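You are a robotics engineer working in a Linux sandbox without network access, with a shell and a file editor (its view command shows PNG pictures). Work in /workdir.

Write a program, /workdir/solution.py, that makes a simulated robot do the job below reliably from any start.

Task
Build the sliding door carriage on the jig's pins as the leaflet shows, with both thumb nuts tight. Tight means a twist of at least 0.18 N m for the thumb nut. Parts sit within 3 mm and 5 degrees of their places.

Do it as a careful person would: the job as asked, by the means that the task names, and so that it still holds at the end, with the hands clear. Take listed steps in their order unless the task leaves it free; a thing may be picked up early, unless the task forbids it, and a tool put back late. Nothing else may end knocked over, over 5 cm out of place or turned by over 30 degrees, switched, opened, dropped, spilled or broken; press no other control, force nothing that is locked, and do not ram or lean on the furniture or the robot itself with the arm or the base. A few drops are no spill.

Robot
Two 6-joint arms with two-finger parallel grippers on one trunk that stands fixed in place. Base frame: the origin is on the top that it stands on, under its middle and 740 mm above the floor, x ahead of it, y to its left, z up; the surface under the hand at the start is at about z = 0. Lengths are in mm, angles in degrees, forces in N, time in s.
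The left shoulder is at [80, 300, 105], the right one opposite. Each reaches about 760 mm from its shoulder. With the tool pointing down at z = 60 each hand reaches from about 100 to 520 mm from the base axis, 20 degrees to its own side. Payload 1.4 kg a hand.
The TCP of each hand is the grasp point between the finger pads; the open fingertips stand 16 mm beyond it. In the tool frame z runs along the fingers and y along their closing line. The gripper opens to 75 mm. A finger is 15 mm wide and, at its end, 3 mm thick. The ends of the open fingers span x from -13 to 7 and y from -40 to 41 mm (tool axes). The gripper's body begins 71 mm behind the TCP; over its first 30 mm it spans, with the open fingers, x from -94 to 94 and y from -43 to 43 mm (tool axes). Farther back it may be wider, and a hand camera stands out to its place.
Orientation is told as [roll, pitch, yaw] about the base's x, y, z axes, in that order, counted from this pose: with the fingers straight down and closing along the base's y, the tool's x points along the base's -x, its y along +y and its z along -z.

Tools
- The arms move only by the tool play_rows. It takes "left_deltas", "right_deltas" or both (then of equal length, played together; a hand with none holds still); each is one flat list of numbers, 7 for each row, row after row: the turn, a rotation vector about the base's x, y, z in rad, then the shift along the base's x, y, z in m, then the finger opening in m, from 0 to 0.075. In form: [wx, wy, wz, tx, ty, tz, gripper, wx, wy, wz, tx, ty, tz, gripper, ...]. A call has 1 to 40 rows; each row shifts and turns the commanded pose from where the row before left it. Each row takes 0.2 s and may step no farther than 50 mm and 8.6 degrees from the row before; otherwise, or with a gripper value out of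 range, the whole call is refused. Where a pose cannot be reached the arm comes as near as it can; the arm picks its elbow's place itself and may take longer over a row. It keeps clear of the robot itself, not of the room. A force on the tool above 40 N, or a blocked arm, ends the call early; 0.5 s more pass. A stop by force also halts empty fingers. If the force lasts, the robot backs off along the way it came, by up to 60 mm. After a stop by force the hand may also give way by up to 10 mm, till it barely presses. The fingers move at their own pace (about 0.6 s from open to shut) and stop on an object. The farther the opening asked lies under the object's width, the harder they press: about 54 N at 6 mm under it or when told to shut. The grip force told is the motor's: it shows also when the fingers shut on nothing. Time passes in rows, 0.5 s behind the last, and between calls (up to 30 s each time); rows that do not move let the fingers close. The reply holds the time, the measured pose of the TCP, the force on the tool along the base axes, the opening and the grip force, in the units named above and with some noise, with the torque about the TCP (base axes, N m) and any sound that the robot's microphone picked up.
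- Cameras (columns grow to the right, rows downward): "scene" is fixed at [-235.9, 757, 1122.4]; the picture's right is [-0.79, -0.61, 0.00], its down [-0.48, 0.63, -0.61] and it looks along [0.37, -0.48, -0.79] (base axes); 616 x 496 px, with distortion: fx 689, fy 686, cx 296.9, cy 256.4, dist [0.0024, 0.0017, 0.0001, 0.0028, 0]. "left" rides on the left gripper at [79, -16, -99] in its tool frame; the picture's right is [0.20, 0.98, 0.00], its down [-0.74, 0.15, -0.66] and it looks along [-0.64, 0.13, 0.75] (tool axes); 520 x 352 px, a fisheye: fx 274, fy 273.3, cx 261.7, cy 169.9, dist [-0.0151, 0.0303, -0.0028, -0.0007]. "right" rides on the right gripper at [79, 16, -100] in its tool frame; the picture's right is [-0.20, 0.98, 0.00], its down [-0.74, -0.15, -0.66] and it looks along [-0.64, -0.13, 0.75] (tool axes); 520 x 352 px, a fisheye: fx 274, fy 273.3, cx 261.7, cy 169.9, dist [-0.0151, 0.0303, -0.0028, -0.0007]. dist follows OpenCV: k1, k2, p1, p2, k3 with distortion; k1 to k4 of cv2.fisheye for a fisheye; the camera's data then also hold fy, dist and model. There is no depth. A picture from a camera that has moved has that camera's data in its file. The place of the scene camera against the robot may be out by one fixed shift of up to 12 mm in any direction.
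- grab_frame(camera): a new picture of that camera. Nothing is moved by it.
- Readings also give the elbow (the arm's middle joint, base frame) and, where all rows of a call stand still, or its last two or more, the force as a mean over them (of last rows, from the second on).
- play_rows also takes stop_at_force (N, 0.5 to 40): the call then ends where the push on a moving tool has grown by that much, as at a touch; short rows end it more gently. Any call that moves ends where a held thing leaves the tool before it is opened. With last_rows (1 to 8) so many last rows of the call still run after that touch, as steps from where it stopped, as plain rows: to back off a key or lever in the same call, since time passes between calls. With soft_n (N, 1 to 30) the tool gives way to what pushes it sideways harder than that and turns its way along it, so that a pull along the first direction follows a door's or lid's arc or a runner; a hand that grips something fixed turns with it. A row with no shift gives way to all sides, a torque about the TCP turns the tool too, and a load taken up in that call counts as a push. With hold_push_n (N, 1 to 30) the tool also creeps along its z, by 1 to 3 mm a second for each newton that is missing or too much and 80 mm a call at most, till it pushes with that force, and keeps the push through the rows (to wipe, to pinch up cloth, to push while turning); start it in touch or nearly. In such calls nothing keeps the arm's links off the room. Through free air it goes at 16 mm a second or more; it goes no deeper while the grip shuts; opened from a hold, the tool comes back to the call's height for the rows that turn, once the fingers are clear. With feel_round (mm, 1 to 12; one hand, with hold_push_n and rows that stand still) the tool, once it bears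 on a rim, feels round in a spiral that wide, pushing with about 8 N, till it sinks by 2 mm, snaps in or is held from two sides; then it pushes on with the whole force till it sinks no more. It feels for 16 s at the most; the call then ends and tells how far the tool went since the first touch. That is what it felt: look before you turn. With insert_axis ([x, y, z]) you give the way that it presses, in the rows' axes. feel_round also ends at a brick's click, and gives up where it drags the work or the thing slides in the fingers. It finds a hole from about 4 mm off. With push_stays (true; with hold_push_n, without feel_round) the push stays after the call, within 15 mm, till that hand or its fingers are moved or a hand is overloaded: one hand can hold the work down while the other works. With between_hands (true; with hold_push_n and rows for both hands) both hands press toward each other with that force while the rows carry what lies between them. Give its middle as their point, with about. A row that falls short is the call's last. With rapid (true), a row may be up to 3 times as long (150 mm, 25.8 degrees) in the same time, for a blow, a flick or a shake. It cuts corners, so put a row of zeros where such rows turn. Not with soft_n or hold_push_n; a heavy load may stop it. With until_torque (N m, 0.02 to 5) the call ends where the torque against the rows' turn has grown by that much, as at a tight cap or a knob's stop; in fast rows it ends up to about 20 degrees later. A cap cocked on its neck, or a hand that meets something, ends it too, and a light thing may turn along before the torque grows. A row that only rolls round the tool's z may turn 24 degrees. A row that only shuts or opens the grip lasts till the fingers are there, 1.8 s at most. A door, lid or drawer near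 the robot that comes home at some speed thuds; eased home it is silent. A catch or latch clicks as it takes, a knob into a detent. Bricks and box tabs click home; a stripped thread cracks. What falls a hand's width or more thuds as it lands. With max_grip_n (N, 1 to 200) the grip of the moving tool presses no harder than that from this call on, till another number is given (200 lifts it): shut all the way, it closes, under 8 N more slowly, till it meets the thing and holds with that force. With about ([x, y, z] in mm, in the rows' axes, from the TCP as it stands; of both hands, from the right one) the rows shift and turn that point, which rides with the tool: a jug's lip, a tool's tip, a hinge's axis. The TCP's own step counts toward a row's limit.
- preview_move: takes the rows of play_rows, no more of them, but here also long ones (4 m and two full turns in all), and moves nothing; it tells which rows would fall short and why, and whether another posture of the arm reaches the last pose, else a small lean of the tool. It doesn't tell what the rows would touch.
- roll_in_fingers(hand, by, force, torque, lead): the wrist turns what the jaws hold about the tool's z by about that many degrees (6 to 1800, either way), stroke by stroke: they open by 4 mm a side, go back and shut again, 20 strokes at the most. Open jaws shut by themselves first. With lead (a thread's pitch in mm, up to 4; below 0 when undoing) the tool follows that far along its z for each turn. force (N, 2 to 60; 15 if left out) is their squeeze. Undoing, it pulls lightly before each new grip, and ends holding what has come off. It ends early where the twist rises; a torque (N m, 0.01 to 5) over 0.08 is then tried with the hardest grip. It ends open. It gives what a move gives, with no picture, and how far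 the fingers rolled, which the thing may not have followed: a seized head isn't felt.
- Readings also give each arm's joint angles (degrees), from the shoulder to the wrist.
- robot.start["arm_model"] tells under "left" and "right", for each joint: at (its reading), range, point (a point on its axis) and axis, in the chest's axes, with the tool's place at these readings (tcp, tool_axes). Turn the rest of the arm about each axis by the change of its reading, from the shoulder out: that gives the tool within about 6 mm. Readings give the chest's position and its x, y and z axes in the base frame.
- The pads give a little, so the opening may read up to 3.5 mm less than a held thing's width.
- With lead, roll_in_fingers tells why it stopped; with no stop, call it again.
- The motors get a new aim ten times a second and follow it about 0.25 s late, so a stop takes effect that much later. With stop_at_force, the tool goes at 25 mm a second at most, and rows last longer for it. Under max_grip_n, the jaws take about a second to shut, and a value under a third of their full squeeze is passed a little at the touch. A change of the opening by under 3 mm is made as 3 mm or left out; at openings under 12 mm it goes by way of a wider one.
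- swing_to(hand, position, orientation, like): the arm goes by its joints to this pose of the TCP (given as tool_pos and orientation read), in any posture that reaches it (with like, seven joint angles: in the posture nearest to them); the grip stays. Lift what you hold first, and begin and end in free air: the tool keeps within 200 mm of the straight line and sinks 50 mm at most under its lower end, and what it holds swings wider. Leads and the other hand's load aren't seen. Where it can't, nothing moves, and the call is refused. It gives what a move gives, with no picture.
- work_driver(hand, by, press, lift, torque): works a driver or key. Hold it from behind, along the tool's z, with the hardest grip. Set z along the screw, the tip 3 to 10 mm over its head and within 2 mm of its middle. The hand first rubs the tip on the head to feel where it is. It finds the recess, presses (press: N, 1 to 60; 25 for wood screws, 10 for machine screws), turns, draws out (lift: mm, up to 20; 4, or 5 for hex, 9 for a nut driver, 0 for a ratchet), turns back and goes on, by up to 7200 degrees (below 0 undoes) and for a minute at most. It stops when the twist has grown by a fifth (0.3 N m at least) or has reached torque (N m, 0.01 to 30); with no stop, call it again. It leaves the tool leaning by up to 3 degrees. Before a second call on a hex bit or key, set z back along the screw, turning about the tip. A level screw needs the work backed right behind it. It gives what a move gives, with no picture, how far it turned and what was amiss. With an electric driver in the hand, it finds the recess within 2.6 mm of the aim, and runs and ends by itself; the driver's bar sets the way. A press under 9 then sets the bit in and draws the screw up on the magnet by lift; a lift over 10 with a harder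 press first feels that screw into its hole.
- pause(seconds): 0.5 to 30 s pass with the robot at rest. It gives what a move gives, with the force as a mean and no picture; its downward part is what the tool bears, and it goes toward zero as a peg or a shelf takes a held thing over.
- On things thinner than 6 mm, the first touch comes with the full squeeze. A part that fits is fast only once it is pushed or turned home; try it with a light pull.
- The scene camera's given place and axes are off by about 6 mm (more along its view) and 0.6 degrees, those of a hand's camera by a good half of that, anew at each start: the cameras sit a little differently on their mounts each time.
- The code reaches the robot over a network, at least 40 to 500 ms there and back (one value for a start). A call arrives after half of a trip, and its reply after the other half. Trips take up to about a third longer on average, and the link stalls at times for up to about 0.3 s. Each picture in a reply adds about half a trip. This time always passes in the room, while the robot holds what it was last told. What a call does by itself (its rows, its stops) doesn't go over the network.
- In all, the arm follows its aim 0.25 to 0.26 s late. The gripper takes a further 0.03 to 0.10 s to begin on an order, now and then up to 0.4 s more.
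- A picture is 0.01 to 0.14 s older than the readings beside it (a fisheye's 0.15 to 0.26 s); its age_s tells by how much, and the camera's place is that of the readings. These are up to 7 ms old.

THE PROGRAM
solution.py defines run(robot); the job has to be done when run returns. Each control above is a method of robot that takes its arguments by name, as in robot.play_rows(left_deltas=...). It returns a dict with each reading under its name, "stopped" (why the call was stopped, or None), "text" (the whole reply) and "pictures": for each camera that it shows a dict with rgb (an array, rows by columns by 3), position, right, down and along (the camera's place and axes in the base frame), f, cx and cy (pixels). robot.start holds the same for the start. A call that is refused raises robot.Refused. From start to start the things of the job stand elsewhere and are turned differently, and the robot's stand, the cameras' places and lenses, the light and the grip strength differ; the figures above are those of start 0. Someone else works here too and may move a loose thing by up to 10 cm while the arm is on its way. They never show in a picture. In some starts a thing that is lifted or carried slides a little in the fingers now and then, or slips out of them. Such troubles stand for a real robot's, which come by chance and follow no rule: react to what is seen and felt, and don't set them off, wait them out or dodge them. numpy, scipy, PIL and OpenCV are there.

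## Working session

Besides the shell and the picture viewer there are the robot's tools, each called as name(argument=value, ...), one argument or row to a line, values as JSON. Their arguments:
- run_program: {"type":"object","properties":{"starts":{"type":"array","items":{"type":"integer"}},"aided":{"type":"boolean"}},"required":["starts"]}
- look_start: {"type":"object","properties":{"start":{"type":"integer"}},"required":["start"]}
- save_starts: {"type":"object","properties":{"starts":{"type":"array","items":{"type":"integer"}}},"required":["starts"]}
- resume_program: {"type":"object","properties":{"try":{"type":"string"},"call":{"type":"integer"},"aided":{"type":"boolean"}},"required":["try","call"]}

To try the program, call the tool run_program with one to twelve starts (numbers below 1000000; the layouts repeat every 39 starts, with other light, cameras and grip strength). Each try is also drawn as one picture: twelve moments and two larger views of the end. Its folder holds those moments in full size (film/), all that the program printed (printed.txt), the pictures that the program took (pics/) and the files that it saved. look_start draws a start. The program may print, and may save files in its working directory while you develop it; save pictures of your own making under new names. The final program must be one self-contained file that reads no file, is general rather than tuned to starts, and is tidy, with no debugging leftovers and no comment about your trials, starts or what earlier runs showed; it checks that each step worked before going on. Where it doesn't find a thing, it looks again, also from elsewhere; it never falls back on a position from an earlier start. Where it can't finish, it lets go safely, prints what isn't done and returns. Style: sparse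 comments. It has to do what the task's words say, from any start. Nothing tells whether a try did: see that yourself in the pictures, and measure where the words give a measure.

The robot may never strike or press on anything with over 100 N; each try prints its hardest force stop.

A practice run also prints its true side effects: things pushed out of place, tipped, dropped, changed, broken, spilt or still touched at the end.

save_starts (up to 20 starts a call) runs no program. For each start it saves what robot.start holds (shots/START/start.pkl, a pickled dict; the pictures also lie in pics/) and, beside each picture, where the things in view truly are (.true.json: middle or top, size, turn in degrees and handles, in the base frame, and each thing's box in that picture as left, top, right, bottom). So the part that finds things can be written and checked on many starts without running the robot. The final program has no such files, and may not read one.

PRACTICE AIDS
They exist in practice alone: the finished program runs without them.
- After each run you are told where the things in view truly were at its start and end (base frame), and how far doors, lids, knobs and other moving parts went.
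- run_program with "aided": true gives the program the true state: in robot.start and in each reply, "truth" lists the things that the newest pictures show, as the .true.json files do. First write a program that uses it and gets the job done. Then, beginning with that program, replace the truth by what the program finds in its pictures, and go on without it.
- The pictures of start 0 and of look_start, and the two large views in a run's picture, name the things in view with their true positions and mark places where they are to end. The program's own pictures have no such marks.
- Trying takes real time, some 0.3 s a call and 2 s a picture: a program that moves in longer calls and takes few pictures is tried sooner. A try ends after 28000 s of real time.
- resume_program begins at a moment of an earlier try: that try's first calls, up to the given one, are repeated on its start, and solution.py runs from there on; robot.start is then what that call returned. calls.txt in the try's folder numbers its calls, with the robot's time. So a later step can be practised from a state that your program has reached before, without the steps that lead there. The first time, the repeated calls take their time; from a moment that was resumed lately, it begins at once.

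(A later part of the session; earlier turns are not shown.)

View /workdir/runs/009_start2/film.png

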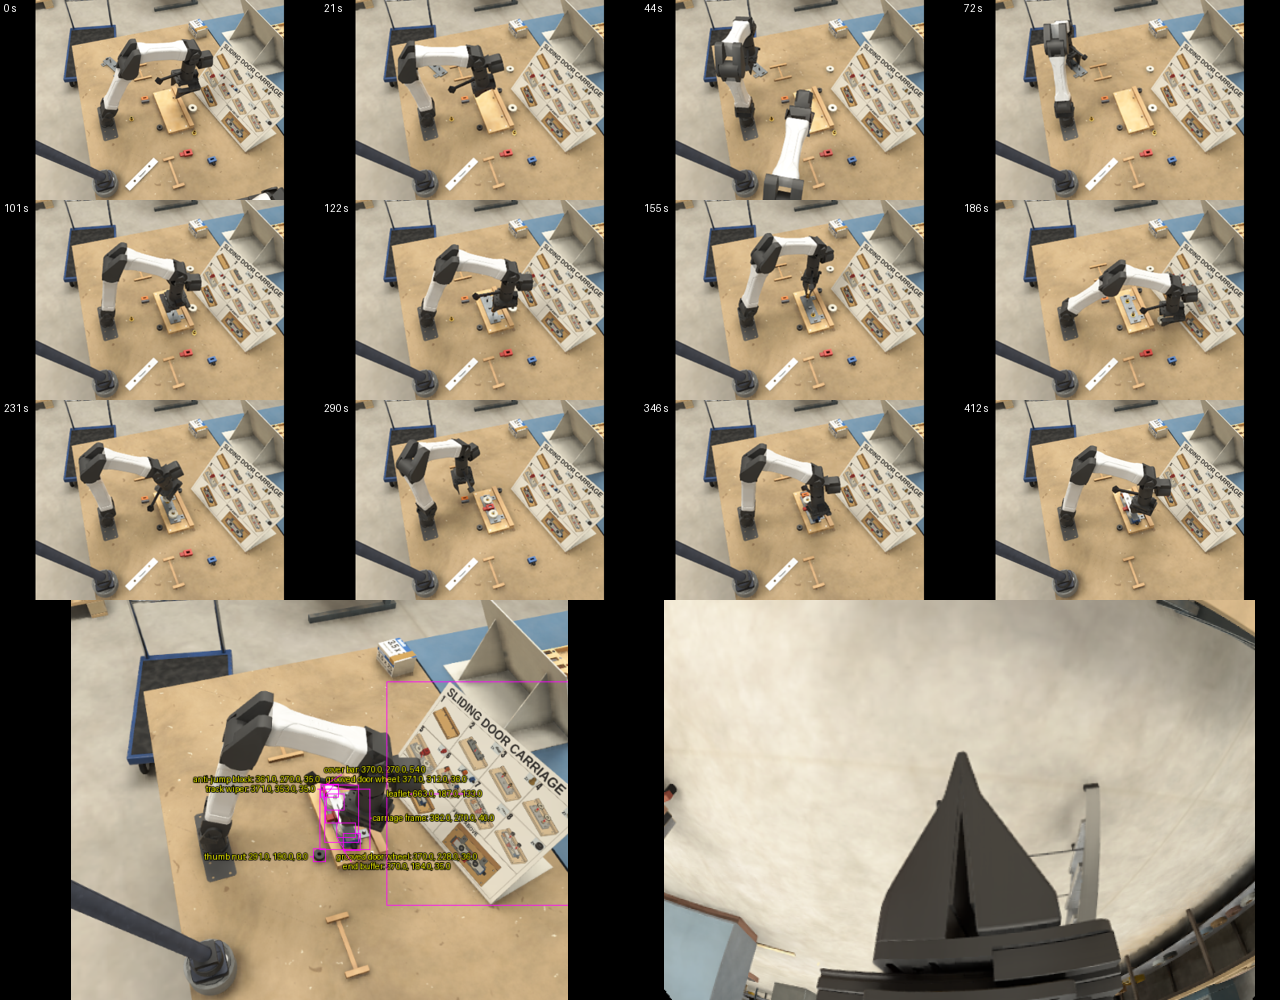

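```bash
cd /workdir; cut -c1-150 runs/009_start2/log.txt | tail -n +151 | grep -v "look\|plan\|descended" | cut -c1-100 | tail -95 | head -90; echo; cut -c1-150 runs/009_start4/log.txt | grep -v "   at\|descended" | cut -c1-130
```

```text
 172   236   21     at [-0.53  0.38 16.76] lag [-1.03  0.81  0.88] F [-0.1  0.2  0.3] w 42.6 1
 173   236   21     at [-0.41 -0.32 16.76] lag [-1.48  0.46  0.94] F [-0.6 -0.1 -0.8] w 42.6 1
 174   237   21     at [-0.32 -0.13 16.46] lag [-1.82  0.31  0.69] F [0.5 0.6 0.2] w 42.6 1
 175   238   21     at [ 2.18 -0.03 12.95] lag [0.38 0.34 2.69] F [0.1 0.  0.6] w 42.6 2
 175   238   21 home
 176   239   21     at [1.46 0.18 2.93] lag [-0.36  0.6   1.73] F [-0.6  0.5 -0.1] w 42.6 2
 177   240   21     at [ 1.98 -0.05  0.21] lag [0.14 0.38 2.01] F [-0.1 -0.2 -0.4] w 42.6 1
 178   241   21     at [ 1.99 -0.18 -1.39] lag [0.15 0.27 3.4 ] F [-1.  -0.2  0.7] w 42.6 1
 179   241   21     at [ 2.09 -0.08 -1.49] lag [0.26 0.35 6.28] F [-2.  -0.6  5.6] w 42.6 1
 180   242   21     at [ 2.09 -0.28 -1.29] lag [0.26 0.15 3.48] F [-0.5  0.4  2.4] w 42.6 1
 181   243   21   grip 54.0 -> 54.6 [-0.7  0.3  0.3] 0.1
 183   245   21 PUT wheel [-42.1    0.3   10.14] tilt 0.7 yaw 105.0
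 183   245   21 CHECKPOINT block
 194   261   22   grip 46.0 -> 53.1 [0.2 0.6 1. ] 57.6
 202   271   22 insert block 12
 203   272   22     at [ 0.53 -0.74 14.23] lag [-0.09 -1.43  1.69] F [ 0.7 -0.5  0.1] w 53.1 1
 204   273   22     at [ 0.01  0.48 13.39] lag [-0.06 -1.08  1.12] F [ 1.   0.3 -0.3] w 53.1 1
 205   274   22     at [ 0.02  0.28 13.39] lag [-0.03 -0.83  1.12] F [ 0.6 -1.  -0.1] w 53.1 1
 206   275   22     at [ 0.63 -0.14  8.87] lag [ 0.66 -1.1   2.99] F [-0.9 -0.2  1. ] w 53.1 3
 206   275   22 home
 207   276   22     at [ 0.1  -0.28  1.51] lag [ 0.14 -1.35  1.89] F [-0.1 -0.5 -0.2] w 53.1 2
 208   277   22     at [ 0.01 -0.25 -0.79] lag [ 0.09 -1.4   2.58] F [ 0.3 -0.1  2.4] w 53.1 1
 209   277   22     at [ 0.09  0.16 -0.9 ] lag [ 0.24 -1.04  5.48] F [ 0.5 -0.7  3.5] w 53.1 1
 210   278   22     at [-0.    0.06 -0.7 ] lag [ 0.14 -1.14  2.68] F [ 0.9 -0.2  2.2] w 53.1 1
 211   279   22   grip 70.0 -> 70.2 [-0.9  0.1  0.2] 0.0
 213   281   22 PUT block [-0.26 -0.03  7.88] tilt 0.5 yaw 0.2
 213   281   22 CHECKPOINT wiper
 221   297   23   grip 26.0 -> 33.3 [ 0.2 -0.8 -0.6] 57.3
 231   314   24 insert wiper 12
 232   315   24     at [ 0.3   0.19 14.67] lag [-0.06  0.11  1.66] F [ 0.3 -0.4 -0.3] w 33.3 1
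 233   316   24     at [-0.1   0.19 14.17] lag [-0.09  0.25  1.84] F [-0.4  0.8  0.1] w 33.3 1
 234   317   24     at [-0.27 -0.11  6.15] lag [-0.37 -0.04  1.01] F [-0.4 -0.4  0.1] w 33.3 3
 234   317   24 home
 235   318   24     at [-0.1  -0.05  1.93] lag [-0.2  -0.09  1.11] F [0.1 0.1 0.7] w 33.3 1
 236   319   24     at [ 0.53  0.38 -0.39] lag [0.46 0.26 1.81] F [ 0.  -0.9  1.3] w 33.3 1
 237   319   24     at [ 0.53  0.49 -0.69] lag [0.52 0.31 4.5 ] F [ 0.  -0.4  5.5] w 33.3 1
 238   320   24     at [ 0.44  0.28 -0.29] lag [0.42 0.11 1.9 ] F [0.9 0.4 2.2] w 33.3 1
 239   321   24   grip 50.0 -> 50.2 [ 1.  -0.1  0.3] 0.0
 241   323   24 PUT wiper [-76.78   0.53   7.73] tilt 0.3 yaw -0.2
 241   323   24 CHECKPOINT buffer
 253   337   25   grip 26.0 -> 33.4 [-1.   1.7  0.1] 57.4
 261   347   26 insert buffer 12
 262   348   26     at [ 0.22  0.82 14.77] lag [-0.88 -0.71  2.35] F [ 0.1 -0.5  0.5] w 33.3 1
 263   348   26     at [ 0.13  0.52 14.38] lag [-0.67 -0.25  2.79] F [-0.1 -0.7  0.2] w 33.3 1
 264   349   26     at [-0.15 -0.3  13.19] lag [-0.87 -0.78  2.14] F [0.7 0.2 0.3] w 33.3 1
 265   350   26     at [ 0.27 -0.72  8.28] lag [-0.61 -1.74  3.61] F [-0.6  0.8 -0.1] w 33.3 3
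 265   350   26 home
 266   351   26     at [ 0.69 -0.28  1.5 ] lag [-0.22 -1.48  2.71] F [ 0.   0.  -0.8] w 33.3 2
 267   352   26     at [ 0.14  0.1  -0.63] lag [-0.77 -1.22  3.62] F [-0.2  0.   1.4] w 33.3 1
 268   353   26     at [ 0.24  0.3  -0.83] lag [-0.61 -1.05  6.43] F [-0.3 -0.3  4.1] w 33.3 1
 269   354   26     at [ 0.24  0.2  -0.63] lag [-0.61 -1.15  3.63] F [0.7 0.7 1.3] w 33.3 1
 270   355   26   grip 50.0 -> 50.2 [ 0.1  0.3 -0.4] 0.1
 272   357   26 PUT buffer [76.72  0.43  7.96] tilt 0.4 yaw 0.1
 272   357   26 CHECKPOINT bar
 281   367   27   grip 0.0 -> 7.0 [-1.1 -0.6 -0.6] 58.5
 289   377   27 insert bar 17
 290   378   27     at [ 0.35 -0.15 21.38] lag [-0.54 -0.81  1.16] F [-1.4  0.5 -1.2] w 7.0 1
 291   379   27     at [ 0.37  0.25 20.07] lag [-0.15 -0.65  2.28] F [-0.1 -0.1 -0.6] w 7.0 1
 292   380   27     at [ 0.13 -0.09 18.71] lag [-0.04 -0.81  2.01] F [-0.1 -0.1 -0.6] w 7.0 1
 293   381   27     at [ 0.37  0.57 13.02] lag [ 0.36 -0.32  3.06] F [0.  0.  0.1] w 7.0 3
 293   381   27 home
 294   382   27     at [0.27 0.6  4.98] lag [ 0.27 -0.38  4.17] F [ 0.6 -0.1  3. ] w 7.0 2
 295   383   27     at [0.36 0.91 4.66] lag [ 0.44 -0.13  7.36] F [-0.5 -0.1  5.2] w 7.0 1
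 296   383   27     at [-0.01 -0.07  5.03] lag [ 0.04 -1.13  4.76] F [1.  0.1 0.7] w 7.0 1
 297   385   27   grip 23.6 -> 24.2 [ 1.  -0.4  0.5] 0.0
 299   386   28 PUT bar [-0.36  0.05 26.58] tilt 0.4 yaw -0.4
 299   386   28 CHECKPOINT nut
 307   399   30   grip 20.0 -> 26.4 [-1.6 -0.4  0.9] 46.4
 316   410   30 insert nut 12
 317   411   30     at [ 0.71 -0.04 15.34] lag [ 0.29 -0.05  2.76] F [ 1.  -0.8 -0.2] w 26.4 1
 318   412   30     at [-0.03 -0.08 13.16] lag [ 0.24 -0.08  1.84] F [-0.4 -0.5 -1.1] w 26.4 1
 318   412   30 END pics 68

   0     0    1   plant leaflet [510. -83.   0.] -90
   0     0    2   plant jig [ 376. -121.   -0.] -90
   0     0    2   plant frame [ 229. -148.   -0.] 60
   0     0    3   plant wheel [ 233. -295.   -0.] 0
   0     0    3   plant nut [305.  71.  -0.] 0
   0     0    3   plant nut [ 464. -153.   -0.] 0
   0     0    3 look s lea:0.99 jig:0.91 fra:0.93 whe:0.86 nut:0.69 nut:0.72 
   7    15    4   plant bar [ 506. -476.    0.] 176
   7    15    4   plant block [ 344. -543.   -0.] 77
   7    15    4   plant buffer [ 452. -322.    0.] 146
   7    15    5 look s jig:0.91 fra:0.93 whe:0.86 nut:0.73 res:0.91 lea:0.99 bar:0.93 blo:0.87 buf:0.83 
  10    23    5 look l jig:0.87 fra:0.91 bar:0.88 blo:0.81 buf:0.79 whe:0.86 res:0.90 lea:0.98 
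  12    27    6   plant wheel [530. 182.  -0.] 0
  12    27    6 look l jig:0.90 bar:0.93 blo:0.89 buf:0.85 nut:0.41 nut:0.79 lea:0.98 whe:0.90 
  14    33    6 look l jig:0.88 fra:0.89 bar:0.84 buf:0.80 whe:0.88 nut:0.80 res:0.85 lea:0.97 
  19    46    7 look r jig:0.82 buf:0.95 whe:0.86 nut:0.67 nut:0.66 res:0.92 lea:0.97 
  21    50    8 look r jig:0.90 fra:0.84 nut:0.75 nut:0.72 res:0.85 lea:0.97 
  23    56    8 look r jig:0.85 bar:0.90 blo:0.82 buf:0.81 whe:0.71 lea:0.97 
  28    63    8 look l  
  31    66    9   plant wiper [233. 301.   0.] -93
  31    66    9 look l whe:0.86 res:0.87 wip:0.95 
  36    72    9 look r bar:0.80 blo:0.93 
  38    78    9 look r whe:0.79 lea:0.98 
  39    78   10 look s jig:0.91 fra:0.94 bar:0.93 blo:0.71 buf:0.83 whe:0.87 whe:0.49 nut:0.72 res:0.93 lea:0.92 
  41    81   10 look r bar:0.94 lea:0.96 
  44    85   10 look r jig:0.86 blo:0.83 buf:0.80 whe:0.78 nut:0.65 res:0.82 lea:0.91 
  47    89   11 look r whe:0.86 nut:0.73 res:0.90 lea:0.00 
  49    92   11 look r wip:0.89 whe:0.87 res:0.85 lea:0.98 
  54   102   11 look l  
  55   102   12 look s jig:0.91 fra:0.93 bar:0.93 blo:0.88 buf:0.83 whe:0.89 whe:0.83 nut:0.67 nut:0.73 res:0.94 lea:0.98 
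  57   107   12 look l whe:0.89 
  59   109   12 look l jig:0.90 whe:0.88 nut:0.77 lea:0.93 
  63   125   12 look l  
  69   138   13 look r blo:0.84 res:0.83 
  72   143   13 look r jig:0.86 bar:0.92 blo:0.90 buf:0.93 nut:0.69 lea:0.98 
  73   143   14 look s jig:0.91 fra:0.93 bar:0.90 blo:0.84 buf:0.83 whe:0.86 whe:0.47 nut:0.72 res:0.91 lea:0.98 
  73   143   14 CHECKPOINT frame
  73   143   14 plan frame 0.75 right [ 231.5 -152.2    0.1] tilt 12 w52/68 seat [  0. -11.  18.]
  75   148   14 look r jig:0.86 fra:0.76 buf:0.87 nut:0.68 lea:0.96 
  75   148   14 plan frame 0.68 right [ 231.4 -152.     0.1] tilt 12 w52/68 seat [  0. -11.  18.]
  77   150   14 look r jig:0.90 fra:0.72 nut:0.53 
  81   155   14   grip 44.0 -> 51.5 [ 0.  -0.4  1.9] 58.6
  83   158   15 look r jig:0.84 fra:0.64 buf:0.85 nut:0.74 lea:0.97 held [ 0.21 -0.03 -0.18  0.26 -0.14 -0.5 ]
  87   168   15 look r jig:0.91 fra:0.48 nut:0.59 held [ 0.1   0.57 -0.11  0.37 -0.04  0.04]
  92   172   15 look r jig:0.98 fra:0.52 nut:0.59 held [-0.02  0.68 -0.06  0.42  0.02  0.26]
  92   172   15 insert frame 14
  98   177   15 home
 102   180   15   grip 62.0 -> 61.4 [-1.   0.2 -0.5] 0.1
 104   182   16   plant bush [457. -75.  -0.] 0
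 104   182   16 look r jig:0.85 fra:0.74 nut:0.58 bus:0.75 
 104   182   16 PUT frame [ -1.03 -10.13  18.65] tilt 0.4 yaw -0.3
 104   182   16 CHECKPOINT bush
 104   182   16 plan bush 1.05 right [457.1 -75.1  -0. ] tilt 8 w14/20 seat [-43.   0.   8.]
 106   188   17 look r jig:0.84 fra:0.74 bar:0.91 buf:0.88 nut:0.53 bus:0.51 lea:0.98 
 106   188   17 plan bush 1.01 right [457.  -75.1  -0. ] tilt 8 w14/20 seat [-43.   0.   8.]
 108   191   18 look r jig:0.85 fra:0.73 bar:0.86 buf:0.75 nut:0.66 lea:0.97 
 108   191   18   forget bush [457. -75.  -0.] 0
 110   194   18 look r jig:0.90 fra:0.76 bar:0.94 buf:0.95 whe:0.85 nut:0.63 nut:0.74 lea:0.98 
 112   196   18 look r jig:0.85 fra:0.84 wip:0.75 buf:0.91 whe:0.91 nut:0.64 nut:0.77 res:0.91 lea:0.97 
 114   199   19 look r whe:0.61 lea:0.99 
 116   202   19 look r whe:0.86 nut:0.83 res:0.89 lea:0.00 
 118   206   19 look r jig:0.92 fra:0.86 blo:0.78 whe:0.76 nut:0.42 nut:0.68 res:0.86 lea:0.97 
 119   206   20 look s jig:0.88 fra:0.87 blo:0.86 buf:0.83 whe:0.82 whe:0.49 nut:0.73 lea:0.98 
 121   210   20 look r jig:0.86 fra:0.70 bar:0.92 blo:0.90 buf:0.94 nut:0.76 lea:0.97 
 126   216   20 look l  
 129   222   21 look l jig:0.88 whe:0.83 nut:0.74 lea:0.96 
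 131   224   21 look l jig:0.89 fra:0.81 bar:0.85 blo:0.83 buf:0.79 whe:0.76 nut:0.80 lea:0.99 
 134   233   21 look l  
 135   233   21 look s jig:0.91 fra:0.86 bar:0.93 blo:0.88 buf:0.83 whe:0.69 nut:0.73 res:0.91 lea:0.98 
 141   247   22 look r  
 144   250   22 look r  
 149   257   22 look l  
 151   262   22 look l  
 156   269   22 look r bar:0.92 lea:0.96 
 157   269   23 look s jig:0.87 fra:0.87 bar:0.90 blo:0.82 buf:0.84 whe:0.86 whe:0.47 nut:0.72 res:0.91 lea:0.99 
 159   274   23 look r jig:0.84 fra:0.81 buf:0.91 whe:0.65 nut:0.66 lea:0.97 
 161   280   23 look r bar:0.78 
 163   286   23 look r jig:0.88 fra:0.85 wip:0.82 whe:0.89 nut:0.56 nut:0.72 res:0.91 lea:0.98 
 166   292   24 look r wip:0.59 nut:0.71 res:0.84 
 169   296   24 look r  
 170   296   24 look s jig:0.88 fra:0.87 bar:0.93 blo:0.87 buf:0.83 whe:0.84 whe:0.46 nut:0.73 res:0.92 lea:0.98 
 170   296   25 plan bush none
 170   296   25 END pics 56
```

```bash
cd /workdir; ls; wc -l src/*.py exp/*.py; cat build.sh
```

```text
__pycache__
build.sh
d0.pkl
d1.pkl
d2.pkl
ex3.py
exlib.py
exp
jigs.pkl
lib.py
mont.py
mount4.pkl
o1.txt
o2.txt
old
pics
runs
shots
solution.py
src
start0
stats.pkl
t1.py
t10.py
t11.py
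t12.py
t13.py
t14.py
t15.py
t2.py
t3.py
t4.py
t5.py
t6.py
t7.py
t8.py
t9.py
tools.py
tr.py
v
  136 src/a_geom.py
  156 src/b_shapes.py
   70 src/c_chain.py
  177 src/d_picture.py
  203 src/e_belief.py
   53 src/f_hand.py
  169 src/g_arm.py
  273 src/h_world.py
  162 src/i_motion.py
   98 src/j_plan.py
  179 src/k_job.py
   82 exp/dev.py
   36 exp/e1.py
   18 exp/e2.py
 1812 total
#!/bin/bash
# build.sh [extra files...] -> solution.py
cd /workdir; cat src/[a-y]_*.py "$@" > solution.py; python3 -m py_compile solution.py && wc -l solution.py
```

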